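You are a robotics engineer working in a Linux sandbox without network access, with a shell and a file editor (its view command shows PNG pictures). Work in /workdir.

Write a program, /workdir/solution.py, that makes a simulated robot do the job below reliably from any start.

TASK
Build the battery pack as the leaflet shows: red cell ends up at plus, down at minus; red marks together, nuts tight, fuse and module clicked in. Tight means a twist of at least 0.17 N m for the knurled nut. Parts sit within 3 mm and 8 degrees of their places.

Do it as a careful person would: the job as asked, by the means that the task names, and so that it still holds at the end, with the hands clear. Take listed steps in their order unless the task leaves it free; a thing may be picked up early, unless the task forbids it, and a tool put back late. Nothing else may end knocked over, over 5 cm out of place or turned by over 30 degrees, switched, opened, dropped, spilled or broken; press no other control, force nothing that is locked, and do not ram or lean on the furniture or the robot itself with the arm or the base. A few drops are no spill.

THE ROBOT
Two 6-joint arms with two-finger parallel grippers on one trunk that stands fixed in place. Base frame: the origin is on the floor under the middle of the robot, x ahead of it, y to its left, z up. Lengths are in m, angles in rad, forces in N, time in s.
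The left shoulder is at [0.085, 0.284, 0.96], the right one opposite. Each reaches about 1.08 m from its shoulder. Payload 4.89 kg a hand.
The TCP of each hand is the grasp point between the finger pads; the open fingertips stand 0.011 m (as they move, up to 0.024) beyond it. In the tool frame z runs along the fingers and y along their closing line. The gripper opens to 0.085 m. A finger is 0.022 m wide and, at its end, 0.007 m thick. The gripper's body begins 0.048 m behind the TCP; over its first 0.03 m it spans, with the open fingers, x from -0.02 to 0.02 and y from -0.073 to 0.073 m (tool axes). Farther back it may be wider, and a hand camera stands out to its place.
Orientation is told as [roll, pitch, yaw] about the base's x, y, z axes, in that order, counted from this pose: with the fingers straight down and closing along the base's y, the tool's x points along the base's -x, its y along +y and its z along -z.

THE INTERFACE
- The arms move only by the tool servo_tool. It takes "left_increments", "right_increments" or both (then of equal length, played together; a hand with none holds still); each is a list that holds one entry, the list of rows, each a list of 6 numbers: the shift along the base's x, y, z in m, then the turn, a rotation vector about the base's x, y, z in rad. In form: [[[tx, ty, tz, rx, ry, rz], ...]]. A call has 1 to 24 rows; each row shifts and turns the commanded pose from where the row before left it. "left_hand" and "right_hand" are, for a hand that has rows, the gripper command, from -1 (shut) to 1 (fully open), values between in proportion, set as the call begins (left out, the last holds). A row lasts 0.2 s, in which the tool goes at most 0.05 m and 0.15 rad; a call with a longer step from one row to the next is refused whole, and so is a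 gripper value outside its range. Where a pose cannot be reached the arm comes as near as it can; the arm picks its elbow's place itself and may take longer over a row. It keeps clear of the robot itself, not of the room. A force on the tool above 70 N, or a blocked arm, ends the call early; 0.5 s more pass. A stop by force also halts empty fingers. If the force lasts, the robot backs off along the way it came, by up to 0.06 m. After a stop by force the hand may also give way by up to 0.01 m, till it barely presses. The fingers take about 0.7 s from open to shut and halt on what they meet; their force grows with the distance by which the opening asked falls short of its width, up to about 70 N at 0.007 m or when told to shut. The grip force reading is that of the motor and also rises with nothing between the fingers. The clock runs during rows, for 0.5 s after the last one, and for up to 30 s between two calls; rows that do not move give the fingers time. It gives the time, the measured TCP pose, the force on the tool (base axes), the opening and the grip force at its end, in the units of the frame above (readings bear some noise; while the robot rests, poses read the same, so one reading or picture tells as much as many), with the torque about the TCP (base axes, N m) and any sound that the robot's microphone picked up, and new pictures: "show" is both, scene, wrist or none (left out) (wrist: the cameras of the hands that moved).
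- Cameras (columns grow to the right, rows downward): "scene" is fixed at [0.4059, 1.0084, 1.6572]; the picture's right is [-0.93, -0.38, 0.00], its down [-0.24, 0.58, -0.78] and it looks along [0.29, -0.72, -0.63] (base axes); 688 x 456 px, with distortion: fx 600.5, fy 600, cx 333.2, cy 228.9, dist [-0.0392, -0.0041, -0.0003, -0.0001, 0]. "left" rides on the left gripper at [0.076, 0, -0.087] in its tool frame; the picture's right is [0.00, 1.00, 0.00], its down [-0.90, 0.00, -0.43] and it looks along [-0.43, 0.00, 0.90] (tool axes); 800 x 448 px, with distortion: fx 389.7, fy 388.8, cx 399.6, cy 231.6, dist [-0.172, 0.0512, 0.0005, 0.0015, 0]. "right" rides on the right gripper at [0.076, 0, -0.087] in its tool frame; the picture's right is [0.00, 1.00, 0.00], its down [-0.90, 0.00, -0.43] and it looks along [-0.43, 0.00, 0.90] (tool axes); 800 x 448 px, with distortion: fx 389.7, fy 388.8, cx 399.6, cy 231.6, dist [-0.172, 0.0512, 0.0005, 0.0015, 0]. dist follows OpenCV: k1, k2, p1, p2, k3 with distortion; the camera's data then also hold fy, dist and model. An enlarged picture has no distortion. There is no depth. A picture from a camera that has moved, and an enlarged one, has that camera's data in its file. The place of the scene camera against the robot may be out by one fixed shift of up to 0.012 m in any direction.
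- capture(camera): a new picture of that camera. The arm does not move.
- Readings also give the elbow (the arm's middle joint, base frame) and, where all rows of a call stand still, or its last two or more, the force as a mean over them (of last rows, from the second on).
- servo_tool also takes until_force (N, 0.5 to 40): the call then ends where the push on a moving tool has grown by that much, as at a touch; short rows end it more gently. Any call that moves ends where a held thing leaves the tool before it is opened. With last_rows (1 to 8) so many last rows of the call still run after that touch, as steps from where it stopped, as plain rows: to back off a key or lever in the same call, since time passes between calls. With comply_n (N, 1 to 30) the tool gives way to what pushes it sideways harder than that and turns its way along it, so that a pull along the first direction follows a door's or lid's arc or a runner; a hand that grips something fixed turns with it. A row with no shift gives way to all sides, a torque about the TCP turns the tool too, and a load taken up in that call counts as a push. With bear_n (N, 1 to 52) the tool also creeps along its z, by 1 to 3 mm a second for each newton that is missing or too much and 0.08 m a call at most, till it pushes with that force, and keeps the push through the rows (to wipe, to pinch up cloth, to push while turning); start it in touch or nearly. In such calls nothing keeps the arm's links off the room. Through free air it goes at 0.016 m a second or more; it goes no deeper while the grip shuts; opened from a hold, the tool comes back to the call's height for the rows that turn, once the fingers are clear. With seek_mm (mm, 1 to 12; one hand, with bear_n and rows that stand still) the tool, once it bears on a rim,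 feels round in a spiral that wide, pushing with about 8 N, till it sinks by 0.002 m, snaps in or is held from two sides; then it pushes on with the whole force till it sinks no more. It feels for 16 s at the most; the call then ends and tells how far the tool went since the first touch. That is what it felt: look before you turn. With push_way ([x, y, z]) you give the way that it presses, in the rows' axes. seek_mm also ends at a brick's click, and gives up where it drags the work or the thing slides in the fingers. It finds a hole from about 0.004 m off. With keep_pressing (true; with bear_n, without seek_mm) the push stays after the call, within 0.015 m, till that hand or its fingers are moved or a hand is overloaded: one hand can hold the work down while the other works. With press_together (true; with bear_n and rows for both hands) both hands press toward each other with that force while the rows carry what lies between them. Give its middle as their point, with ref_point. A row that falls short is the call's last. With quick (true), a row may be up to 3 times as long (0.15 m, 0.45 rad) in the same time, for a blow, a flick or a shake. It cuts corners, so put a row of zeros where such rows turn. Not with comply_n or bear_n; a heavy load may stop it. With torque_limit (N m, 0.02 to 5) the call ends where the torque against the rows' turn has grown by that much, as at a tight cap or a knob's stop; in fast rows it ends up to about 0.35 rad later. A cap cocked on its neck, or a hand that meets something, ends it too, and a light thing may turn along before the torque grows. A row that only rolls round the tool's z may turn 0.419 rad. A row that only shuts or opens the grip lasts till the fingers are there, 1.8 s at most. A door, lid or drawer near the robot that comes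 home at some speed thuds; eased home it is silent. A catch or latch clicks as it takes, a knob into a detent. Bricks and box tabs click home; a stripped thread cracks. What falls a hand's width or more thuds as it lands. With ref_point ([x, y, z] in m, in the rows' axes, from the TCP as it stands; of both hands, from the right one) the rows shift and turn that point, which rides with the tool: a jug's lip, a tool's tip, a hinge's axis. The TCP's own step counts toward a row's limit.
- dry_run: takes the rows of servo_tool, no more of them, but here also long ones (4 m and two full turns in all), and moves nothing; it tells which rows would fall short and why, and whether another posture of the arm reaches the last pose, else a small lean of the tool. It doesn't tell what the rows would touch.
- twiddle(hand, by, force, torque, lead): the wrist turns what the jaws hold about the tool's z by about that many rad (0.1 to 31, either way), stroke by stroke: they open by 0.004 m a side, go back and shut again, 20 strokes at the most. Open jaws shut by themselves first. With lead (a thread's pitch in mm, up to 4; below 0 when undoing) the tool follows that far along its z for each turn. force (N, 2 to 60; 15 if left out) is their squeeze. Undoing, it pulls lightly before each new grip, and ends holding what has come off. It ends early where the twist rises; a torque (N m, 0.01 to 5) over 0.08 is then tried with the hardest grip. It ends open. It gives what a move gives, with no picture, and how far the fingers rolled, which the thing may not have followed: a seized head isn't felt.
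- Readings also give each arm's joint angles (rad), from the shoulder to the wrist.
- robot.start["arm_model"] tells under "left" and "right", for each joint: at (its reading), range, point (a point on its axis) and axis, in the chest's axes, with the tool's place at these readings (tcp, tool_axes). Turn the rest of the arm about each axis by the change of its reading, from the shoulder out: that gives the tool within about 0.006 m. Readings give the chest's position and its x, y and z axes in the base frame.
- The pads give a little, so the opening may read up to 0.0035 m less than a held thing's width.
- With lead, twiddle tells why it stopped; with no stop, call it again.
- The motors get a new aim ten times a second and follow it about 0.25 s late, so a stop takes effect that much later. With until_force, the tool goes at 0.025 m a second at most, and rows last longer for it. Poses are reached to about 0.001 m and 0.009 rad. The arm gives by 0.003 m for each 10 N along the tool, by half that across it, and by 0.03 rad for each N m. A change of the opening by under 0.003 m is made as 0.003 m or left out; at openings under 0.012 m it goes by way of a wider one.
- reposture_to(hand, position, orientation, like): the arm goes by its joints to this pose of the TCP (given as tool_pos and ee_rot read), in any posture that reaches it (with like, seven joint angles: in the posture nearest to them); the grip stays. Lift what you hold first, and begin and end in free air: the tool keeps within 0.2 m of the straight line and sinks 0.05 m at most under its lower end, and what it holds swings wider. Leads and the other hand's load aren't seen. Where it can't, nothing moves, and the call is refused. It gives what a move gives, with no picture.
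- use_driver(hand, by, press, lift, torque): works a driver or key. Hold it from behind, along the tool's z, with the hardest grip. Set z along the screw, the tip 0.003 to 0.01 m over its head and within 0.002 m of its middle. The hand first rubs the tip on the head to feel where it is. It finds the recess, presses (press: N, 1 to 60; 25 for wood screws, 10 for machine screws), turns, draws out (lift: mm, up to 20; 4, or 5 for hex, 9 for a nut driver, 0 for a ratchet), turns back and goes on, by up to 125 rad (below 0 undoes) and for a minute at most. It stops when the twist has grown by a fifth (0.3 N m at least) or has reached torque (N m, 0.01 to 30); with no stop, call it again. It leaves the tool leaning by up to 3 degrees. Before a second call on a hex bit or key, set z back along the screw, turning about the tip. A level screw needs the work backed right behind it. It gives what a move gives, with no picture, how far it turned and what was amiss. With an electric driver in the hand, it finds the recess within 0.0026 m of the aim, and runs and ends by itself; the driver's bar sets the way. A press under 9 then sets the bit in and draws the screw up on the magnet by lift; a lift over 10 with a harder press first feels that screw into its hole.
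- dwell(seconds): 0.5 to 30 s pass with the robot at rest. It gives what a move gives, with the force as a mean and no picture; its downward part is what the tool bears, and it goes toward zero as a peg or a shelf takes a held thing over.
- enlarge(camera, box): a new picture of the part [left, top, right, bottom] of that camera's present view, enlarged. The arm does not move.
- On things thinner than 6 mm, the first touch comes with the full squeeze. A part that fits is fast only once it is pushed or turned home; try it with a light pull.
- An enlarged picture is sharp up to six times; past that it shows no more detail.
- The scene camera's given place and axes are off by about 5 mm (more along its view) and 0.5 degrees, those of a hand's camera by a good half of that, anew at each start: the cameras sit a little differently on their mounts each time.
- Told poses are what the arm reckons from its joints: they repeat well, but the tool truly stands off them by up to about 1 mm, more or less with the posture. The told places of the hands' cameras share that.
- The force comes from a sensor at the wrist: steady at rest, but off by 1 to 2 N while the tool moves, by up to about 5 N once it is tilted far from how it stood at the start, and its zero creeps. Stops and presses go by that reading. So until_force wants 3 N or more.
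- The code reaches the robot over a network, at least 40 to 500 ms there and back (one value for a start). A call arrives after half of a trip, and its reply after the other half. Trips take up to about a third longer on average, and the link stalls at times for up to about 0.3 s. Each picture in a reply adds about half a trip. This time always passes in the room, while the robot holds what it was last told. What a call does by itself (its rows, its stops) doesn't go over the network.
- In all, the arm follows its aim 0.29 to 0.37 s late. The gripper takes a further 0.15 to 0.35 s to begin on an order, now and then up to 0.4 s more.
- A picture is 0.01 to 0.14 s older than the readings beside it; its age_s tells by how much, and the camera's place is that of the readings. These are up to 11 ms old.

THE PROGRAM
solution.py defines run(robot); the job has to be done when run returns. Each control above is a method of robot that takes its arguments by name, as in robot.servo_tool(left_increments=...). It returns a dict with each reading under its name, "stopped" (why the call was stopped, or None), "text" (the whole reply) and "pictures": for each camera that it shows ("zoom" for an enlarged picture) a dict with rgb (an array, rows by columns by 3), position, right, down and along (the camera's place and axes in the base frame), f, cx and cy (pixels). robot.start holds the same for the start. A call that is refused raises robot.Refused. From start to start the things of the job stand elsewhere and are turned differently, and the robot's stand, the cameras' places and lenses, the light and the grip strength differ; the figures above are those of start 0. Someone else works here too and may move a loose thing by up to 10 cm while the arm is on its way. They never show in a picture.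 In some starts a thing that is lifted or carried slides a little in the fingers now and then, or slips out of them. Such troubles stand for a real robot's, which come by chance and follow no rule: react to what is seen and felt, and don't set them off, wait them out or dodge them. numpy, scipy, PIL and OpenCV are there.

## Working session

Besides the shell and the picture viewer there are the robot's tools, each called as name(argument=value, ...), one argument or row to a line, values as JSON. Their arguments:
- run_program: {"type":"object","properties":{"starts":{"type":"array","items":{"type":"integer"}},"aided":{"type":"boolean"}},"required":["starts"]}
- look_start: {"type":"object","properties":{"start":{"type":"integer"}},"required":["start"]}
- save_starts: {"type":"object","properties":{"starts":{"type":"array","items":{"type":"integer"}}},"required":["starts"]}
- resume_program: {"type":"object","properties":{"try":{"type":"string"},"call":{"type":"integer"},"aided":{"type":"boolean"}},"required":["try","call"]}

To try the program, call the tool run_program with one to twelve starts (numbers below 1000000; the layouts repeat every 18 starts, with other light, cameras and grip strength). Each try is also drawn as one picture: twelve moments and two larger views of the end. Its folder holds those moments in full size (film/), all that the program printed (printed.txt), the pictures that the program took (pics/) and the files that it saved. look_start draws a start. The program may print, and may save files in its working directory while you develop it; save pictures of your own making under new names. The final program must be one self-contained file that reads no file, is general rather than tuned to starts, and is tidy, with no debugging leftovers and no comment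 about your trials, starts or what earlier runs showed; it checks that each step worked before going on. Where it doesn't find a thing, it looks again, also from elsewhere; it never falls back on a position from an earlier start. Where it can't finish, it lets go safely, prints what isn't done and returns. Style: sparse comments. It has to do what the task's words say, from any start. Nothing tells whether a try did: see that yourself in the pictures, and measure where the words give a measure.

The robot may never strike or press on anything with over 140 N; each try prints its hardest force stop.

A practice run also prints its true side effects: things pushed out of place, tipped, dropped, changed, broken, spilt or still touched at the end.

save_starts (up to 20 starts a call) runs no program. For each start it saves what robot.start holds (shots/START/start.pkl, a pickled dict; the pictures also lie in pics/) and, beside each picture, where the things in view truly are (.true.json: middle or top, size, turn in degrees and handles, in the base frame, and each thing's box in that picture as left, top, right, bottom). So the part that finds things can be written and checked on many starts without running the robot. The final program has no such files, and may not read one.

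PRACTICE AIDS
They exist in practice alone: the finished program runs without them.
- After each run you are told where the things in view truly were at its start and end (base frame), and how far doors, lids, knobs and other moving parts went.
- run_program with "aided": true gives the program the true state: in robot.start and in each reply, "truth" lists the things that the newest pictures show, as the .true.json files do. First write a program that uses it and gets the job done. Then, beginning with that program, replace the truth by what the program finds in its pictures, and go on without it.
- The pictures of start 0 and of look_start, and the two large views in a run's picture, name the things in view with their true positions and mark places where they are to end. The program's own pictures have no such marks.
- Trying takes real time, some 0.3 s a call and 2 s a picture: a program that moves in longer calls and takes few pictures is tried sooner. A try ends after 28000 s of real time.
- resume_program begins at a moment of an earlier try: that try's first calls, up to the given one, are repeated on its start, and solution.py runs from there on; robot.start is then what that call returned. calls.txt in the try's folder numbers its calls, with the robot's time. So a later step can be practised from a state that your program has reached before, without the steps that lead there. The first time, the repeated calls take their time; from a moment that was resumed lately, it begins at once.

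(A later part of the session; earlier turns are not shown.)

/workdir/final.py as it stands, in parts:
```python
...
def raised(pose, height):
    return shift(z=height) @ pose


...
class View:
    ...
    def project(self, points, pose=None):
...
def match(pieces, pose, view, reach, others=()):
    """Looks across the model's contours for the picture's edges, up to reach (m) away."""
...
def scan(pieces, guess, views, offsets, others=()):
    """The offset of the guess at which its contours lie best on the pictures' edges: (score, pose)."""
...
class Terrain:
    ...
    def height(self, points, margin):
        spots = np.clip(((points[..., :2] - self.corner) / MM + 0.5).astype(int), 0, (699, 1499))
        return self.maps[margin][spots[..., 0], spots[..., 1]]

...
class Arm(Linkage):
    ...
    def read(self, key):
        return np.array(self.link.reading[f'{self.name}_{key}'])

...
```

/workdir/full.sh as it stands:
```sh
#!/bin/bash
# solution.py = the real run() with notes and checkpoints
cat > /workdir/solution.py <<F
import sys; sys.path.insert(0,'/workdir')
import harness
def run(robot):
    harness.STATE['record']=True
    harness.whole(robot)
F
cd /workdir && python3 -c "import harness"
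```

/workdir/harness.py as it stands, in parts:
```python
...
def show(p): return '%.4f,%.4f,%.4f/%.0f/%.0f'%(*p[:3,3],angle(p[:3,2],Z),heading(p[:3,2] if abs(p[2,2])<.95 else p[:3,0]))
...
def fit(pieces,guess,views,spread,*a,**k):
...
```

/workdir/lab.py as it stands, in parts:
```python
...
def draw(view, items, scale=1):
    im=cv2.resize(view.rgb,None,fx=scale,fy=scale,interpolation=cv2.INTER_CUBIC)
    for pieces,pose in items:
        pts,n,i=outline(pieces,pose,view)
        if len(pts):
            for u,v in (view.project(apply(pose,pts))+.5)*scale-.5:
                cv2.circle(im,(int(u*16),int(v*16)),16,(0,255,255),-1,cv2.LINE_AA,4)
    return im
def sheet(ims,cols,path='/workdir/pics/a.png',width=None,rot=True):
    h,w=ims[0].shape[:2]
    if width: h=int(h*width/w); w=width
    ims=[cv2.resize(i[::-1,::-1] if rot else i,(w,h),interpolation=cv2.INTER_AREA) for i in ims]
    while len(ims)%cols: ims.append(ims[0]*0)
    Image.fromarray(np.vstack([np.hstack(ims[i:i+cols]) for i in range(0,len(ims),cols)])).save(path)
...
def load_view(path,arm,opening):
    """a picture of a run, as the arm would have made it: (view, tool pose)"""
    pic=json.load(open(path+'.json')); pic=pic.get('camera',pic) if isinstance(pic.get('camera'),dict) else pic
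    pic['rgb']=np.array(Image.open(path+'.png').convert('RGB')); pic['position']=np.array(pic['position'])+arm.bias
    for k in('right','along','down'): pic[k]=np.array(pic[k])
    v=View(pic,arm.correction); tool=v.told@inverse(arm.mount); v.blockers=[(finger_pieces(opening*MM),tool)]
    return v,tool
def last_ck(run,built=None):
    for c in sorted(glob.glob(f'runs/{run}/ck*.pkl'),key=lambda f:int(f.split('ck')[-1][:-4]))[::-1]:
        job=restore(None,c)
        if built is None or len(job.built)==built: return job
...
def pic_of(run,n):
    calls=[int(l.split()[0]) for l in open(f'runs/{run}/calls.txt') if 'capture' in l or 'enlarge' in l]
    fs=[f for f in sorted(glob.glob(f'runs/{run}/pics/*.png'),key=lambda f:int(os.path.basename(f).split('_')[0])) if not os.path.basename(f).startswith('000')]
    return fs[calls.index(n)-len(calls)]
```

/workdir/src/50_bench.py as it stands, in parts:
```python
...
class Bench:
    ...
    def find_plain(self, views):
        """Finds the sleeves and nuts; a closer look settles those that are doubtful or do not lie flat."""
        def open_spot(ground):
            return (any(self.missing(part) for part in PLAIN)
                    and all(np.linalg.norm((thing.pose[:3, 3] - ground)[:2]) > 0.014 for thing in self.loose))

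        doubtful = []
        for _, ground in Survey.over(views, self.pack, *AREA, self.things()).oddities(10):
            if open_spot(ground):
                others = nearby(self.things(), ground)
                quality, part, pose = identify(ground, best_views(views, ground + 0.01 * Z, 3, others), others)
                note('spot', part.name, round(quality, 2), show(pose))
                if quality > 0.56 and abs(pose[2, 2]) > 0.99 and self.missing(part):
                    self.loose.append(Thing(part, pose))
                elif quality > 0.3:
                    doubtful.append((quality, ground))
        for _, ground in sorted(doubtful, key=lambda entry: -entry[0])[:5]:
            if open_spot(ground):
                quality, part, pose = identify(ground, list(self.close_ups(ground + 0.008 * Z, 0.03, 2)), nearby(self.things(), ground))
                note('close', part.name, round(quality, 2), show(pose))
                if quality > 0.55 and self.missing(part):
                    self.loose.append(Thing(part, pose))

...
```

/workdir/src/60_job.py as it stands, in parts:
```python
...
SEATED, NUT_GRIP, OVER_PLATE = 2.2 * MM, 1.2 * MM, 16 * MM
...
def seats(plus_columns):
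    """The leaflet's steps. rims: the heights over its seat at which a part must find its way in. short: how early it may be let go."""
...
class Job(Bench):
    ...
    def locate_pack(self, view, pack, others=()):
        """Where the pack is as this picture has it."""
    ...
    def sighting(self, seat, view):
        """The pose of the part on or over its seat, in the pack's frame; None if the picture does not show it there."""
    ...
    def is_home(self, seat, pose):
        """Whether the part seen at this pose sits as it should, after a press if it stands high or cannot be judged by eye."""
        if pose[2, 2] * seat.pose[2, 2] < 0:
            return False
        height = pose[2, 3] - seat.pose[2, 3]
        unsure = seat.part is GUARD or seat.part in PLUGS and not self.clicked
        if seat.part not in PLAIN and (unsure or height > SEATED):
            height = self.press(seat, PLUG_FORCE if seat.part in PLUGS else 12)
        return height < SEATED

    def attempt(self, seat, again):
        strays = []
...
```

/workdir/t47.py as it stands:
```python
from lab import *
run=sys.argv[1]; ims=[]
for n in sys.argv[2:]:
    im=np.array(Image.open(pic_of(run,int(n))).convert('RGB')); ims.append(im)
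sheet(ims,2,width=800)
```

View /workdir/pics/a.png

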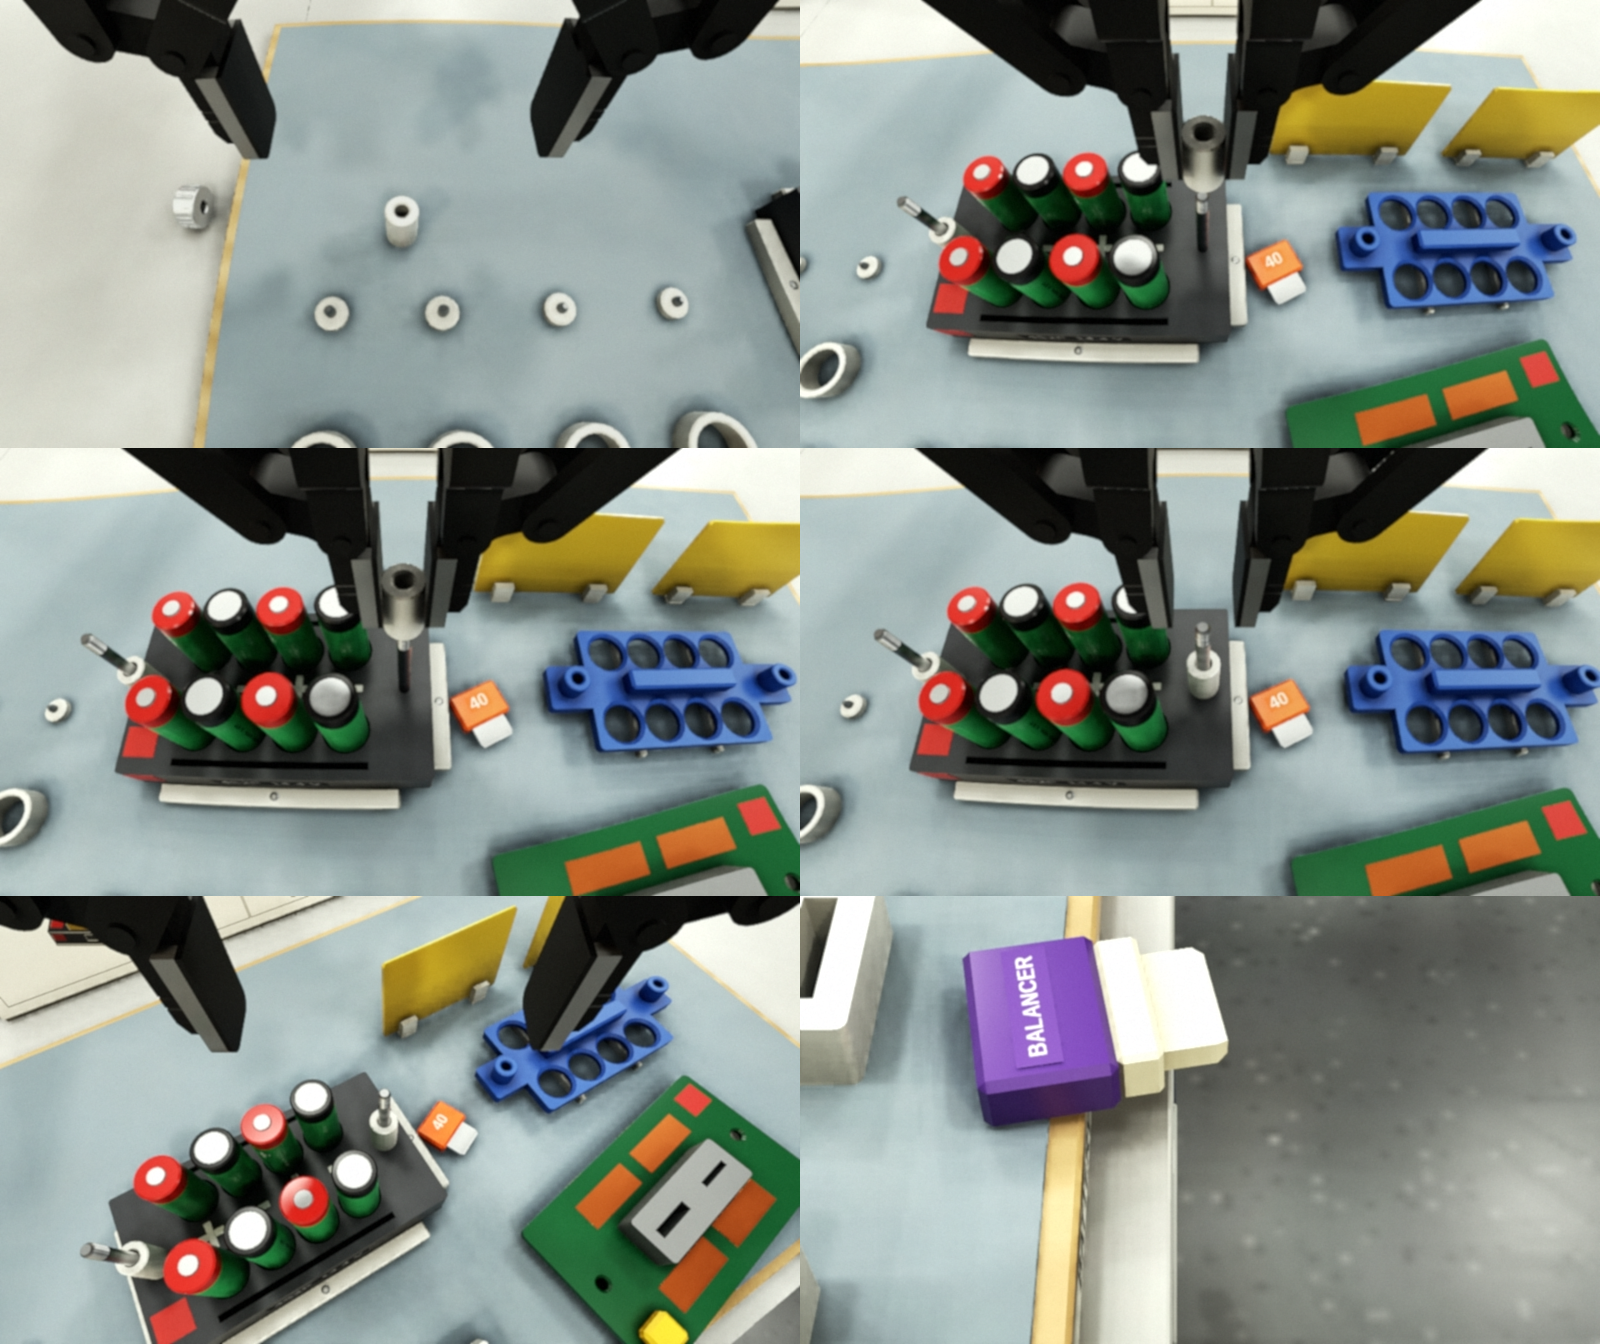

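```bash
cd /workdir && cat > t68.py <<'E'
from lab import *
job=last_ck('051_start147',9); run='050_start147'
seat=seats(job.plus_columns)[9]
ims=[]
for n,op in ((317,29),(321,85),(423,29)):
    for arm in job.arms:
        v,tool=load_view(pic_of(run,n)[:-4],arm,op)
        if 'zoom' not in pic_of(run,n) and arm.name not in pic_of(run,n): continue
        p=job.sighting(seat,v); print(n,arm.name,None if p is None else show(p))
        pack=job.locate_pack(v,job.pack,[(SLEEVE.pieces,job.pack@seat.pose)])
        others=[(HOLDER.pieces,pack)]+[(b.pieces,pack@q) for b,q in job.built]
        print([ (h,round(scan(SLEEVE.pieces,raised(pack@seat.pose,h*MM),[v],np.zeros((1,3)),others)[0],2)) for h in np.arange(-1,12,1.)])
        print('fit home',fit(SLEEVE.pieces,pack@seat.pose,[v],(0.5,0.5,3,2,2,1),1.5*MM,others=others)[1])
        if p is not None and len(ims)<4:
            for P in (pack@p,pack@seat.pose):
                im=draw(v,[(SLEEVE.pieces,P)],5); u,w=(v.project((pack@seat.pose)[:3,3])*5).astype(int); ims.append(im[w-250:w+250,u-250:u+250])
sheet(ims,4,width=450)
E
python3 t68.py; grep -h "seated" -A1 runs/04[0-9]*/notes.txt runs/051*/notes.txt | grep -B1 "CHECKPOINT sleeve" | grep seated | awk '{printf "%s:%s ", $4, $0 ~ /\[ / ? $8 : $7}' 
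```

```text
[341 807s] pack 0.78 [-0.0068 -0.1154  0.0558 -0.0146 -0.0253  1.1971]
[341 807s] seated 0.69 [ 0.0013 -0.04    2.5229 -0.5711  1.6297 -0.0137]
317 left 0.0000,-0.0680,0.0155/0/-0
[341 807s] pack 0.78 [-0.0068 -0.1154  0.0558 -0.0146 -0.0253  1.1971]
[(np.float64(-1.0), np.float64(0.3)), (np.float64(0.0), np.float64(0.38)), (np.float64(1.0), np.float64(0.45)), (np.float64(2.0), np.float64(0.5)), (np.float64(3.0), np.float64(0.49)), (np.float64(4.0), np.float64(0.42)), (np.float64(5.0), np.float64(0.44)), (np.float64(6.0), np.float64(0.36)), (np.float64(7.0), np.float64(0.3)), (np.float64(8.0), np.float64(0.25)), (np.float64(9.0), np.float64(0.21)), (np.float64(10.0), np.float64(0.17)), (np.float64(11.0), np.float64(0.13))]
fit home 0.48638126254081726
[341 807s] pack 0.86 [ 0.1445 -0.108  -0.0232 -0.0123 -0.0073  1.0399]
[341 807s] seated 0.55 [ 0.0301  0.0195  2.6714 -0.4443  1.847   0.0025]
321 left 0.0000,-0.0680,0.0157/0/0
[341 807s] pack 0.86 [ 0.1445 -0.108  -0.0232 -0.0123 -0.0073  1.0399]
[(np.float64(-1.0), np.float64(0.27)), (np.float64(0.0), np.float64(0.32)), (np.float64(1.0), np.float64(0.36)), (np.float64(2.0), np.float64(0.38)), (np.float64(3.0), np.float64(0.37)), (np.float64(4.0), np.float64(0.33)), (np.float64(5.0), np.float64(0.26)), (np.float64(6.0), np.float64(0.2)), (np.float64(7.0), np.float64(0.16)), (np.float64(8.0), np.float64(0.14)), (np.float64(9.0), np.float64(0.12)), (np.float64(10.0), np.float64(0.1)), (np.float64(11.0), np.float64(0.08))]
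fit home 0.43186667561531067
[341 807s] pack 0.49 [-1.4352 -3.2561 -0.0595 -0.0347 -0.0037  0.5079]
[341 807s] seated 0.25 [-0.0054  0.0006 -1.2839 -0.4632  0.1602  0.0075]
321 right -0.0000,-0.0680,0.0117/0/0
[341 807s] pack 0.49 [-1.4352 -3.2561 -0.0595 -0.0347 -0.0037  0.5079]
[(np.float64(-1.0), np.float64(0.15)), (np.float64(0.0), np.float64(0.12)), (np.float64(1.0), np.float64(0.09)), (np.float64(2.0), np.float64(0.08)), (np.float64(3.0), np.float64(0.07)), (np.float64(4.0), np.float64(0.08)), (np.float64(5.0), np.float64(0.07)), (np.float64(6.0), np.float64(0.05)), (np.float64(7.0), np.float64(0.02)), (np.float64(8.0), np.float64(-0.01)), (np.float64(9.0), np.float64(-0.02)), (np.float64(10.0), np.float64(-0.03)), (np.float64(11.0), np.float64(-0.04))]
fit home 0.17115171253681183
[341 807s] pack 0.87 [ 0.3388 -0.0444  0.0414  0.0133 -0.011   1.1298]
[341 807s] seated 0.84 [ 0.019  -0.0103  0.0849 -2.7202  1.5584  0.029 ]
423 right 0.0000,-0.0680,0.0131/0/0
[341 807s] pack 0.87 [ 0.3388 -0.0444  0.0414  0.0133 -0.011   1.1298]
[(np.float64(-1.0), np.float64(0.62)), (np.float64(0.0), np.float64(0.67)), (np.float64(1.0), np.float64(0.62)), (np.float64(2.0), np.float64(0.48)), (np.float64(3.0), np.float64(0.38)), (np.float64(4.0), np.float64(0.34)), (np.float64(5.0), np.float64(0.29)), (np.float64(6.0), np.float64(0.23)), (np.float64(7.0), np.float64(0.18)), (np.float64(8.0), np.float64(0.16)), (np.float64(9.0), np.float64(0.16)), (np.float64(10.0), np.float64(0.19)), (np.float64(11.0), np.float64(0.21))]
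fit home 0.8422849774360657
0.80:0.8 0.69:0.1 0.81:1.6 0.87:0.3 0.62:0.5 0.67:0.1 0.73:1. 0.83:0.7 0.83:1.7 0.77:1.7 0.67:0.3 0.75:1. 0.82:1.4 0.76:-0. 0.83:-0.3 0.77:0.1 0.81:1.1 0.75:-1. 0.81:2. 0.77:0.9 0.85:1.6 0.89:0.4 0.85:1.1 0.74:1.5 0.81:1.5 0.65:0.6 0.78:1.2 0.71:0.4 0.57:0.4 0.76:2.1 0.84:-0. 0.88:0.6 0.75:1.3 0.66:1.3 0.80:0.6 0.71:0.5 
```

View /workdir/pics/a.png

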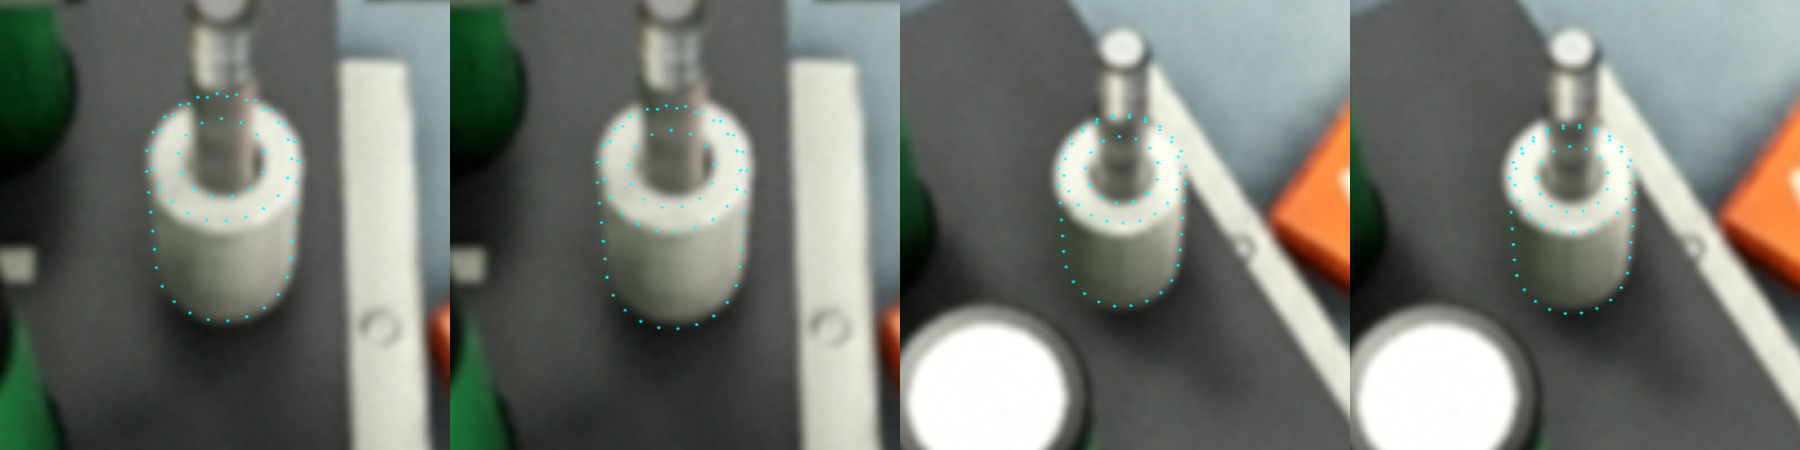

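```bash
cd /workdir && python3 - <<'E'
def sub(path,a,b,n=1):
    s=open(path).read(); assert s.count(a)==n,(path,a,s.count(a)); open(path,'w').write(s.replace(a,b))
J='src/60_job.py'
sub(J,"""        return height < SEATED

""","""        # A sleeve's play on its stud looks like height.
        return height < SEATED * (2 if seat.part is SLEEVE else 1)

""")
E
grep -n "spot\|close \|survey\|on pack\|TROUBLE" runs/051_start147/notes.txt | cut -c1-700; python3 t47.py 050_start147 344 346 348 350 352 354 356 358 360 362 386 390 394 398; python3 - <<'E'
from PIL import Image
im=Image.open('/workdir/pics/a.png'); w,h=im.size
import numpy as np
a=np.array(im); t=[a[i*448:(i+1)*448,j*800:(j+1)*800] for i in range(7) for j in range(2)]
t+= [t[0]*0]*2
Image.fromarray(np.vstack([np.hstack(t[i:i+4]) for i in range(0,16,4)])).resize((1600,896)).save('/workdir/pics/a.png')
E
```

```text
4:[52 115s] spot sleeve 0.66 0.6563,0.1695,0.7633/0/-0
5:[52 115s] spot nut 0.69 0.7063,0.1552,0.7558/2/0
6:[52 115s] spot sleeve 0.62 0.8657,0.3578,0.7650/0/0
7:[52 115s] spot sleeve 0.47 0.8829,0.4722,0.7460/90/179
8:[52 115s] spot sleeve 0.45 0.6259,0.5104,0.7517/90/180
9:[52 115s] spot sleeve 0.54 0.6259,0.6081,0.7518/90/-179
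10:[52 115s] spot sleeve 0.46 0.6257,0.6267,0.7485/89/-180
11:[52 115s] spot sleeve 0.37 0.6749,-0.2960,0.7555/90/-180
12:[52 115s] spot sleeve 0.35 0.6472,0.4362,0.7558/89/89
13:[52 115s] spot nut 0.31 0.6461,-0.3232,0.7558/91/-180
14:[56 152s] close sleeve 0.25 0.6267,0.5976,0.7515/90/90
15:[60 162s] close nut 0.66 0.8822,0.4696,0.7518/90/88
16:[60 162s] survey ((plate 0.7159,-0.1285,0.7580/0/-171) (spacer 0.8357,-0.1604,0.7588/0/0) (guard 0.9120,-0.2250,0.7873/1/0) (guard 0.9110,-0.0952,0.7884/1/0) (cell 0.7586,0.1973,0.7846/0/-0) (cell 0.6563,0.3754,0.7855/0/-0) (cell 0.7210,0.2416,0.7854/0/-0) (cell 0.7002,0.3343,0.7859/0/0) (cell 0.7598,0.2798,0.7857/0/0) (cell 0.6999,0.2802,0.7854/1/0) (cell 0.7712,0.4256,0.7862/0/0) (cell 0.7599,0.3344,0.7859/1/0) (fuse 0.8193,-0.0450,0.7551/90/24) (module 0.6442,0.0376,0.7560/90/12) (sleeve 0.6563,0.1695,0.7633/0/-0) (nut 0.7063,0.1552,0.7558/2/0) (sleeve 0.8657,0.3578,0.7650/0/0) (nut 0.8822,0.4696,0.7518/90/88))
37:[103 264s] TROUBLE putting in the cell at x -22, y -39 the left arm was stopped: stopped in row 3 (left hand): the held thing left the tool; the commanded pose is now the measured one
38:[126 298s] spot nut 0.70 0.7064,0.1553,0.7560/1/-0
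39:[126 298s] spot sleeve 0.59 0.6568,0.1693,0.7631/1/-0
40:[126 298s] spot sleeve 0.62 0.8666,0.3579,0.7638/0/0
41:[126 298s] spot nut 0.50 0.6345,0.5352,0.7526/90/180
42:[126 298s] spot nut 0.38 0.8837,0.4675,0.7427/23/118
43:[126 298s] spot nut 0.59 0.6344,0.5919,0.7495/90/179
44:[126 298s] spot nut 0.34 0.6475,0.4374,0.7627/89/180
45:[126 298s] spot sleeve 0.32 0.6494,-0.2861,0.7557/90/90
46:[126 298s] spot nut 0.46 0.6346,0.4471,0.7528/91/-180
47:[126 298s] spot nut 0.49 0.6468,0.4386,0.7496/87/-180
48:[130 332s] close sleeve 0.34 0.6341,0.6010,0.7461/89/90
49:[134 341s] close nut 0.24 0.6344,0.5586,0.7502/90/180
50:[138 349s] close nut 0.31 0.6472,0.4388,0.7499/89/164
51:[142 357s] close sleeve 0.28 0.6485,0.4414,0.7485/90/90
52:[146 366s] close nut 0.65 0.8822,0.4694,0.7517/90/87
53:[146 366s] survey ((plate 0.7159,-0.1285,0.7579/0/-170) (spacer 0.8360,-0.1605,0.7584/1/0) (guard 0.9120,-0.2253,0.7872/1/1) (guard 0.9117,-0.0956,0.7876/1/0) (cell 0.7715,0.4257,0.7853/0/0) (cell 0.7209,0.2412,0.7852/0/-0) (cell 0.7006,0.2794,0.7852/0/-0) (cell 0.7587,0.1969,0.7849/0/0) (cell 0.6998,0.3357,0.7856/1/0) (cell 0.7604,0.3355,0.7854/1/0) (cell 0.7603,0.2797,0.7855/0/0) (fuse 0.8195,-0.0452,0.7547/90/25) (module 0.6440,0.0376,0.7560/90/11) (nut 0.7064,0.1553,0.7560/1/-0) (sleeve 0.6568,0.1693,0.7631/1/-0) (sleeve 0.8666,0.3579,0.7638/0/0) (nut 0.8822,0.4694,0.7517/90/87))
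325:[653 1500s] TROUBLE putting in the fuse the right arm was stopped: stopped in row 6 (right hand): the held thing left the tool; the commanded pose is now the measured one
326:[677 1538s] survey ((fuse 0.8284,-0.0552,0.7553/90/21) (module 0.6442,0.0374,0.7559/90/11))
```

View /workdir/pics/a.png

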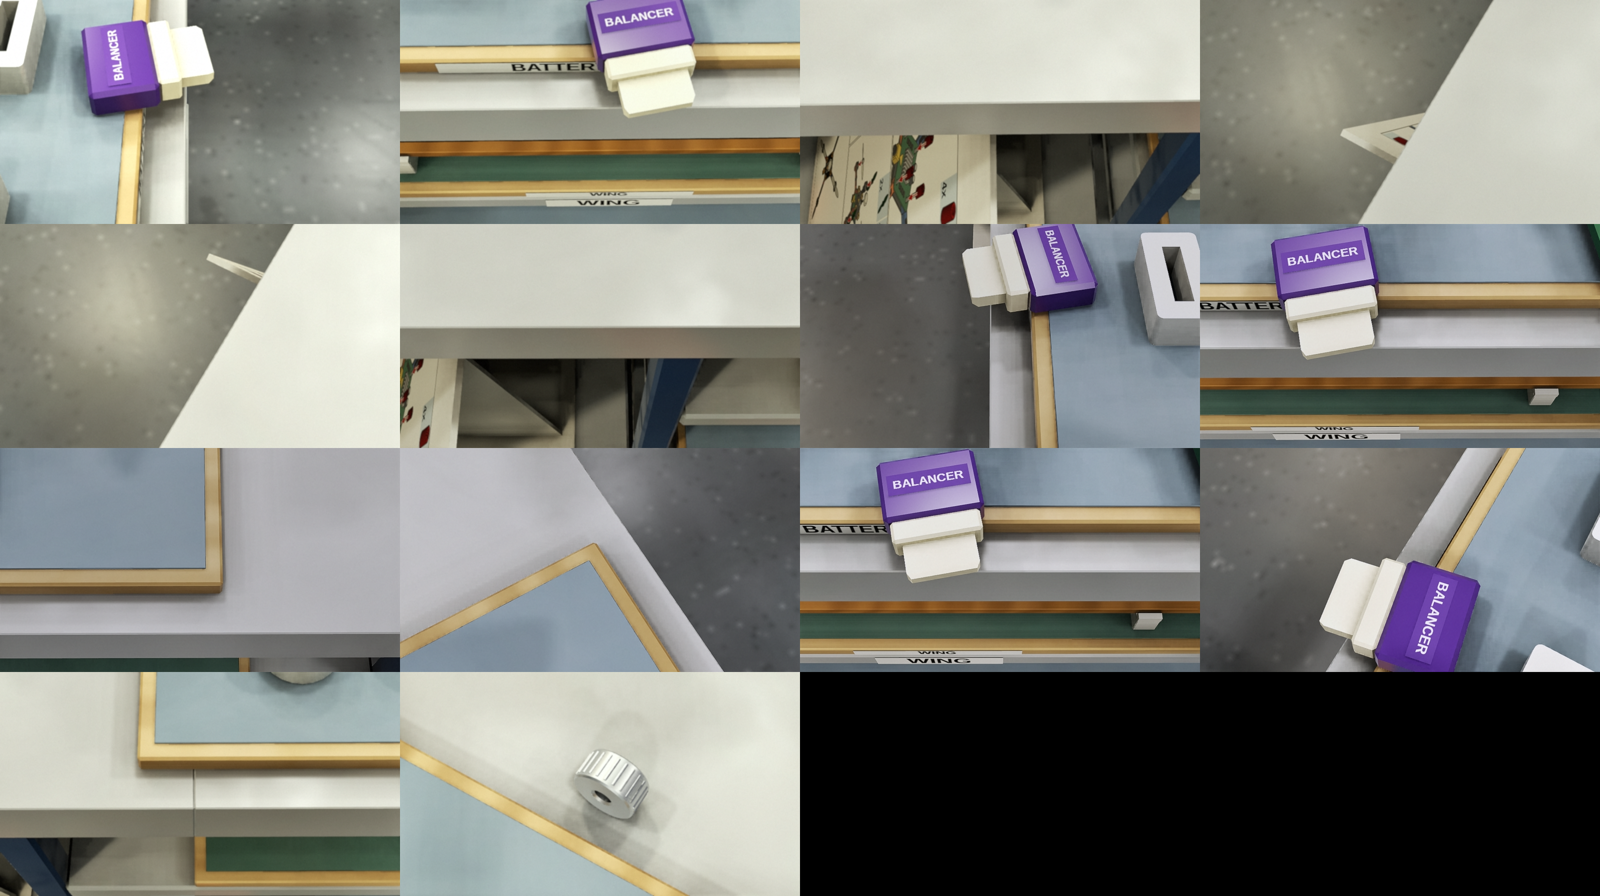

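```bash
cd /workdir && cat > t69.py <<'E'
import glob,re,numpy as np
for f in sorted(glob.glob('runs/0[2-5]*/notes.txt')):
    spots=[];closes=[]
    for l in open(f):
        m=re.match(r'\[(\d+) \d+s\] (spot|close) (\w+) ([\d.]+) ([-\d.]+),([-\d.]+),([-\d.]+)/(\d+)',l)
        if m: (spots if m[2]=='spot' else closes).append((float(m[4]),np.array([float(m[5]),float(m[6])]),int(m[8])))
        elif '] survey' in l:
            d=[s for s in spots if s[0]>.3 and not(s[0]>.56 and (s[2]<9 or s[2]>171))]
            out=[]
            for c in closes:
                if c[0]>.55 and d:
                    k=int(np.argmin([np.linalg.norm(s[1]-c[1]) for s in d]))
                    out.append((k+1,sorted(d,key=lambda s:-s[0]).index(d[k])+1 if False else sum(s[0]>d[k][0] for s in d)+1,d[k][0]))
            if len(closes)>1 or any(o[0]>1 for o in out): print(f[5:-10],l.split(']')[0],'doubtful',len(d),'closes',len(closes),'(odd rank, quality rank, q)',out)
            spots=[];closes=[]
E
python3 t69.py
```

```text
026_start30 [615 1453s doubtful 10 closes 2 (odd rank, quality rank, q) [(1, 2, 0.45)]
027_start57 [60 139s doubtful 7 closes 2 (odd rank, quality rank, q) [(1, 2, 0.52)]
047_start143 [60 157s doubtful 6 closes 2 (odd rank, quality rank, q) [(1, 2, 0.47)]
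048_start161 [69 196s doubtful 7 closes 4 (odd rank, quality rank, q) [(1, 4, 0.46)]
048_start161 [510 1228s doubtful 10 closes 2 (odd rank, quality rank, q) [(1, 1, 0.66), (3, 3, 0.5)]
048_start161 [852 2086s doubtful 10 closes 5 (odd rank, quality rank, q) [(1, 4, 0.49)]
048_start161 [897 2205s doubtful 10 closes 2 (odd rank, quality rank, q) [(1, 2, 0.5)]
048_start161 [942 2327s doubtful 10 closes 2 (odd rank, quality rank, q) [(1, 2, 0.5)]
048_start161 [1036 2589s doubtful 10 closes 2 (odd rank, quality rank, q) [(1, 2, 0.49)]
048_start161 [1086 2719s doubtful 10 closes 3 (odd rank, quality rank, q) [(3, 3, 0.51)]
051_start147 [60 162s doubtful 7 closes 2 (odd rank, quality rank, q) [(1, 2, 0.47)]
051_start147 [146 366s doubtful 7 closes 5 (odd rank, quality rank, q) [(2, 5, 0.38)]
```

```bash
cd /workdir && python3 - <<'E'
def sub(path,a,b,n=1):
    s=open(path).read(); assert s.count(a)==n,(path,a,s.count(a)); open(path,'w').write(s.replace(a,b))
B='src/50_bench.py'
sub(B,"doubtful.append((quality, ground))","doubtful.append(ground)")
sub(B,"for _, ground in sorted(doubtful, key=lambda entry: -entry[0])[:5]:","for ground in doubtful[:6]:")
E
python3 build.py && ./full.sh; df -h /workdir | tail -1
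```

```text
undefined: set()
never used: set()
2214 lines; longest 155
/dev/vda        252G   16G   66G  20% /
```

run_program(
  starts=[180,182,185,188,190,193],
)

```text
start 180: the program ran to its end; ended at 1855 s after 820 calls; force stops 0; side effects: none; picture: runs/052_start180/film.png
truly, at the start (base frame, m): battery cell middle [0.7, 0.34, 0.785], turned -115.0 degrees; battery cell middle [0.7, 0.285, 0.785], turned -90.0 degrees; battery cell middle [0.677, 0.211, 0.785], turned 82.0 degrees; battery cell middle [0.738, 0.097, 0.785], turned -156.0 degrees; battery cell middle [0.778, 0.365, 0.785], turned 163.0 degrees; battery cell middle [0.76, 0.285, 0.785], turned -65.0 degrees; battery cell middle [0.76, 0.23, 0.785], turned -115.0 degrees; battery cell middle [0.76, 0.175, 0.785], turned -90.0 degrees; nylon sleeve middle [0.712, 0.409, 0.753], turned 157.0 degrees; side guard middle [0.911, -0.145, 0.788], turned -90.0 degrees; nylon sleeve middle [0.754, -0.013, 0.763], turned 175.0 degrees; side guard middle [0.911, -0.275, 0.788], turned -90.0 degrees; cell spacer middle [0.819, -0.269, 0.766], turned -92.0 degrees; contact plate middle [0.718, -0.21, 0.768], turned -90.0 degrees; knurled nut middle [0.648, 0.089, 0.752], turned 131.0 degrees; knurled nut middle [0.847, 0.207, 0.756], turned -17.0 degrees
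truly, at the end (base frame, m): battery cell middle [0.807, -0.019, 0.789], turned 65.0 degrees; nylon sleeve middle [0.83, 0.088, 0.791], turned 140.0 degrees; side guard middle [0.789, 0.02, 0.789], turned -90.0 degrees; cell spacer middle [0.829, 0.02, 0.814], turned 90.0 degrees; contact plate middle [0.829, 0.019, 0.834], turned -90.0 degrees; knurled nut middle [0.829, -0.048, 0.835], turned -7.0 degrees; knurled nut middle [0.83, 0.088, 0.835], turned -84.0 degrees; blade fuse middle [0.829, 0.04, 0.848], turned 90.0 degrees; balance module middle [0.83, 0.001, 0.854], turned 90.0 degrees
While putting in the nut at y -68: the nut sits askew in the fingers.
While putting in the nut at y -68: the nut sits askew in the fingers.
While putting in the module: the right arm was stopped: stopped in row 8 (right hand): the held thing left the tool; the commanded pose is now the measured one.
While putting in the module: the right arm was stopped: stopped in row 14 (right hand): the held thing left the tool; the commanded pose is now the measured one.
The battery pack is built.

start 182: the program ran to its end; ended at 1435 s after 657 calls; force stops 0; side effects: none; picture: runs/052_start182/film.png
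truly, at the start (base frame, m): battery cell middle [0.644, 0.228, 0.785], turned -25.0 degrees; battery cell middle [0.608, 0.167, 0.785], turned 22.0 degrees; battery cell middle [0.636, 0.05, 0.785], turned -148.0 degrees; battery cell middle [0.629, -0.006, 0.785], turned -61.0 degrees; battery cell middle [0.74, 0.184, 0.785], turned -148.0 degrees; battery cell middle [0.71, 0.135, 0.785], turned -65.0 degrees; battery cell middle [0.71, 0.08, 0.785], turned -115.0 degrees; battery cell middle [0.678, 0.025, 0.785], turned -13.0 degrees; nylon sleeve middle [0.809, 0.248, 0.763], turned 133.0 degrees; side guard middle [0.861, -0.295, 0.788], turned -90.0 degrees; nylon sleeve middle [0.615, -0.133, 0.763], turned -169.0 degrees; side guard middle [0.861, -0.425, 0.788], turned -90.0 degrees; cell spacer middle [0.792, -0.345, 0.768], turned 99.0 degrees; contact plate middle [0.654, -0.358, 0.768], turned -77.0 degrees; knurled nut middle [0.823, 0.192, 0.756], turned -75.0 degrees; knurled nut middle [0.614, 0.097, 0.756], turned 149.0 degrees
truly, at the end (base frame, m): battery cell middle [0.802, -0.091, 0.789], turned 19.0 degrees; battery cell middle [0.758, -0.091, 0.789], turned 152.0 degrees; nylon sleeve middle [0.779, -0.198, 0.791], turned 162.0 degrees; nylon sleeve middle [0.78, -0.062, 0.791], turned 175.0 degrees; side guard middle [0.739, -0.13, 0.789], turned 90.0 degrees; cell spacer middle [0.779, -0.13, 0.814], turned -91.0 degrees; contact plate middle [0.779, -0.13, 0.834], turned -91.0 degrees; knurled nut middle [0.779, -0.198, 0.835], turned 167.0 degrees; knurled nut middle [0.78, -0.062, 0.835], turned 91.0 degrees; blade fuse middle [0.78, -0.108, 0.848], turned 90.0 degrees; balance module middle [0.78, -0.148, 0.854], turned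 90.0 degrees
The battery pack is built.

start 185: the program ran to its end; ended at 1354 s after 623 calls; force stops 0; side effects: none; picture: runs/052_start185/film.png
truly, at the start (base frame, m): battery cell middle [0.681, 0.347, 0.785], turned 86.0 degrees; battery cell middle [0.614, 0.248, 0.785], turned 162.0 degrees; battery cell middle [0.672, 0.221, 0.785], turned 43.0 degrees; battery cell middle [0.687, 0.087, 0.785], turned 106.0 degrees; battery cell middle [0.736, 0.292, 0.785], turned 125.0 degrees; battery cell middle [0.735, 0.241, 0.785], turned 88.0 degrees; battery cell middle [0.734, 0.167, 0.785], turned -95.0 degrees; battery cell middle [0.71, 0.125, 0.785], turned -90.0 degrees; nylon sleeve middle [0.828, 0.18, 0.763], turned 24.0 degrees; side guard middle [0.861, -0.195, 0.788], turned -90.0 degrees; nylon sleeve middle [0.613, 0.067, 0.763], turned 24.0 degrees; side guard middle [0.861, -0.325, 0.788], turned -90.0 degrees; cell spacer middle [0.785, -0.26, 0.768], turned -90.0 degrees; contact plate middle [0.678, -0.229, 0.768], turned 86.0 degrees; knurled nut middle [0.598, 0.175, 0.752], turned -162.0 degrees; knurled nut middle [0.702, 0.038, 0.756], turned 22.0 degrees
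truly, at the end (base frame, m): battery cell middle [0.758, -0.069, 0.789], turned -12.0 degrees; battery cell middle [0.802, -0.069, 0.789], turned 117.0 degrees; nylon sleeve middle [0.779, -0.098, 0.791], turned 40.0 degrees; side guard middle [0.82, -0.031, 0.789], turned -91.0 degrees; side guard middle [0.74, -0.029, 0.789], turned 90.0 degrees; cell spacer middle [0.78, -0.03, 0.814], turned -90.0 degrees; contact plate middle [0.779, -0.03, 0.834], turned -91.0 degrees; knurled nut middle [0.779, -0.098, 0.835], turned 134.0 degrees; knurled nut middle [0.78, 0.038, 0.835], turned -58.0 degrees; blade fuse middle [0.78, -0.009, 0.849], turned 90.0 degrees; balance module middle [0.779, -0.049, 0.854], turned 90.0 degrees
The battery pack is built.

start 188: the program ran to its end; ended at 1461 s after 657 calls; force stops 0; side effects: none; picture: runs/052_start188/film.png
truly, at the start (base frame, m): battery cell middle [0.624, 0.319, 0.785], turned -131.0 degrees; battery cell middle [0.65, 0.235, 0.785], turned -90.0 degrees; battery cell middle [0.657, 0.152, 0.785], turned -90.0 degrees; battery cell middle [0.674, 0.082, 0.785], turned 6.0 degrees; battery cell middle [0.735, 0.28, 0.785], turned -123.0 degrees; battery cell middle [0.71, 0.235, 0.785], turned -65.0 degrees; battery cell middle [0.742, 0.175, 0.785], turned 118.0 degrees; battery cell middle [0.735, 0.112, 0.785], turned 139.0 degrees; nylon sleeve middle [0.684, 0.338, 0.763], turned 141.0 degrees; side guard middle [0.861, -0.195, 0.788], turned -90.0 degrees; nylon sleeve middle [0.79, 0.158, 0.757], turned -153.0 degrees; side guard middle [0.861, -0.325, 0.788], turned -90.0 degrees; cell spacer middle [0.785, -0.26, 0.768], turned -90.0 degrees; contact plate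 middle [0.668, -0.26, 0.768], turned -90.0 degrees; knurled nut middle [0.627, 0.065, 0.756], turned -137.0 degrees; knurled nut middle [0.677, -0.01, 0.756], turned -67.0 degrees
truly, at the end (base frame, m): battery cell middle [0.758, -0.069, 0.789], turned -79.0 degrees; battery cell middle [0.802, -0.069, 0.789], turned 40.0 degrees; nylon sleeve middle [0.78, 0.039, 0.791], turned 140.0 degrees; side guard middle [0.82, -0.029, 0.789], turned -90.0 degrees; nylon sleeve middle [0.779, -0.097, 0.791], turned -165.0 degrees; side guard middle [0.74, -0.029, 0.789], turned 90.0 degrees; cell spacer middle [0.78, -0.03, 0.814], turned -90.0 degrees; contact plate middle [0.78, -0.03, 0.834], turned -91.0 degrees; knurled nut middle [0.78, 0.038, 0.835], turned 144.0 degrees; knurled nut middle [0.78, -0.098, 0.835], turned -103.0 degrees; blade fuse middle [0.78, -0.008, 0.848], turned 91.0 degrees; balance module middle [0.78, -0.048, 0.854], turned 90.0 degrees
The battery pack is built.

start 190: the program ran to its end; ended at 1448 s after 680 calls; force stops 0; side effects: none; picture: runs/052_start190/film.png
truly, at the start (base frame, m): battery cell middle [0.641, 0.333, 0.785], turned -32.0 degrees; battery cell middle [0.63, 0.262, 0.785], turned 26.0 degrees; battery cell middle [0.624, 0.18, 0.785], turned 2.0 degrees; battery cell middle [0.691, 0.053, 0.785], turned -12.0 degrees; battery cell middle [0.736, 0.29, 0.785], turned -24.0 degrees; battery cell middle [0.71, 0.235, 0.785], turned -65.0 degrees; battery cell middle [0.71, 0.18, 0.785], turned -115.0 degrees; battery cell middle [0.71, 0.125, 0.785], turned -90.0 degrees; nylon sleeve middle [0.803, 0.276, 0.763], turned 32.0 degrees; side guard middle [0.861, -0.195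, 0.788], turned -90.0 degrees; nylon sleeve middle [0.759, 0.077, 0.763], turned 133.0 degrees; side guard middle [0.861, -0.325, 0.788], turned -90.0 degrees; cell spacer middle [0.795, -0.362, 0.763], turned -84.0 degrees; contact plate middle [0.668, -0.26, 0.768], turned -90.0 degrees; knurled nut middle [0.615, 0.052, 0.756], turned 156.0 degrees; knurled nut middle [0.697, -0.009, 0.756], turned 112.0 degrees
truly, at the end (base frame, m): battery cell middle [0.757, -0.07, 0.789], turned -178.0 degrees; battery cell middle [0.801, -0.07, 0.789], turned 56.0 degrees; nylon sleeve middle [0.779, 0.037, 0.791], turned 32.0 degrees; side guard middle [0.739, -0.031, 0.789], turned -90.0 degrees; nylon sleeve middle [0.779, -0.098, 0.791], turned 58.0 degrees; cell spacer middle [0.779, -0.031, 0.814], turned 90.0 degrees; contact plate middle [0.779, -0.031, 0.834], turned -90.0 degrees; knurled nut middle [0.78, 0.037, 0.835], turned 90.0 degrees; knurled nut middle [0.779, -0.099, 0.835], turned 50.0 degrees; blade fuse middle [0.779, -0.01, 0.848], turned -89.0 degrees; balance module middle [0.779, -0.05, 0.854], turned 90.0 degrees
While putting in the nut at y 68: the nut is not where it was.
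While putting in the fuse: the fuse lies where no hand can take it.
The battery pack is built.

start 193: the program ran to its end; ended at 1435 s after 649 calls; force stops 0; side effects: none; picture: runs/052_start193/film.png
truly, at the start (base frame, m): battery cell middle [0.671, 0.429, 0.785], turned -108.0 degrees; battery cell middle [0.66, 0.322, 0.785], turned 11.0 degrees; battery cell middle [0.7, 0.28, 0.785], turned -65.0 degrees; battery cell middle [0.728, 0.201, 0.785], turned 177.0 degrees; battery cell middle [0.773, 0.43, 0.785], turned -119.0 degrees; battery cell middle [0.76, 0.335, 0.785], turned -65.0 degrees; battery cell middle [0.76, 0.28, 0.785], turned -115.0 degrees; battery cell middle [0.795, 0.195, 0.785], turned 96.0 degrees; nylon sleeve middle [0.735, 0.162, 0.763], turned -159.0 degrees; side guard middle [0.911, -0.095, 0.788], turned -90.0 degrees; nylon sleeve middle [0.741, 0.466, 0.747], turned 0.0 degrees; side guard middle [0.911, -0.225, 0.788], turned -90.0 degrees; cell spacer middle [0.835, -0.16, 0.768], turned -90.0 degrees; contact plate middle [0.698, -0.139, 0.768], turned -85.0 degrees; knurled nut middle [0.881, 0.311, 0.756], turned 106.0 degrees; knurled nut middle [0.881, 0.247, 0.756], turned 106.0 degrees
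truly, at the end (base frame, m): battery cell middle [0.808, 0.031, 0.789], turned -71.0 degrees; battery cell middle [0.852, 0.031, 0.789], turned 139.0 degrees; nylon sleeve middle [0.83, 0.138, 0.791], turned -143.0 degrees; side guard middle [0.79, 0.071, 0.789], turned -90.0 degrees; nylon sleeve middle [0.83, 0.002, 0.791], turned 138.0 degrees; cell spacer middle [0.829, 0.07, 0.814], turned -90.0 degrees; contact plate middle [0.829, 0.07, 0.834], turned -90.0 degrees; knurled nut middle [0.83, 0.138, 0.835], turned 17.0 degrees; knurled nut middle [0.83, 0.002, 0.835], turned 17.0 degrees; blade fuse middle [0.829, 0.092, 0.849], turned 90.0 degrees; balance module middle [0.83, 0.052, 0.854], turned 90.0 degrees
The battery pack is built.
```

```bash
cd /workdir && ls && grep -h TROUBLE runs/052_*/notes.txt | head -40; ls runs | tail -20
```

```text
__pycache__
bp.py
build.py
corr1.pkl
data
dev.py
dev.sh
exp1.py
exp2.py
final.py
fits
full.sh
harness.py
kin.py
lab.py
lg.sh
m1.py
m2.py
m3.py
mkdata.py
mont.py
pics
rect.py
runs
sf.py
shots
solution.py
src
src_bak_024
src_bak_030
src_bak_042
src_bak_043
src_bak_048
src_bak_050
start0
t1.py
t10.py
t11.py
t12.py
t13.py
t14.py
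t15.py
t16.py
t17.py
t18.py
t19.py
t2.py
t20.py
t21.py
t22.py
t23.py
t24.py
t25.py
t26.py
t27.py
t28.py
t29.py
t3.py
t30.py
t31.py
t32.py
t33.py
t34.py
t35.py
t36.py
t37.py
t38.py
t39.py
t4.py
t40.py
t41.py
t42.py
t43.py
t44.py
t45.py
t46.py
t47.py
t48.py
t49.py
t5.py
t50.py
t51.py
t52.py
t53.py
t54.py
t55.py
t56.py
t57.py
t58.py
t59.py
t6.py
t60.py
t61.py
t62.py
t63.py
t64.py
t65.py
t66.py
t67.py
t68.py
t69.py
t7.py
t8.py
t9.py
tsurvey.py
[494 1141s] TROUBLE putting in the nut at y -68 the nut sits askew in the fingers
[538 1241s] TROUBLE putting in the nut at y -68 the nut sits askew in the fingers
[704 1613s] TROUBLE putting in the module the right arm was stopped: stopped in row 8 (right hand): the held thing left the tool; the commanded pose is now the measured one
[748 1702s] TROUBLE putting in the module the right arm was stopped: stopped in row 14 (right hand): the held thing left the tool; the commanded pose is now the measured one
[405 881s] TROUBLE putting in the nut at y 68 the nut is not where it was
[579 1238s] TROUBLE putting in the fuse the fuse lies where no hand can take it
047_start143
048_start126
048_start129
048_start133
048_start134
048_start161
049_start161
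050_start147
050_start156
050_start158
050_start160
050_start179
051_start147
051_start156
052_start180
052_start182
052_start185
052_start188
052_start190
052_start193
```

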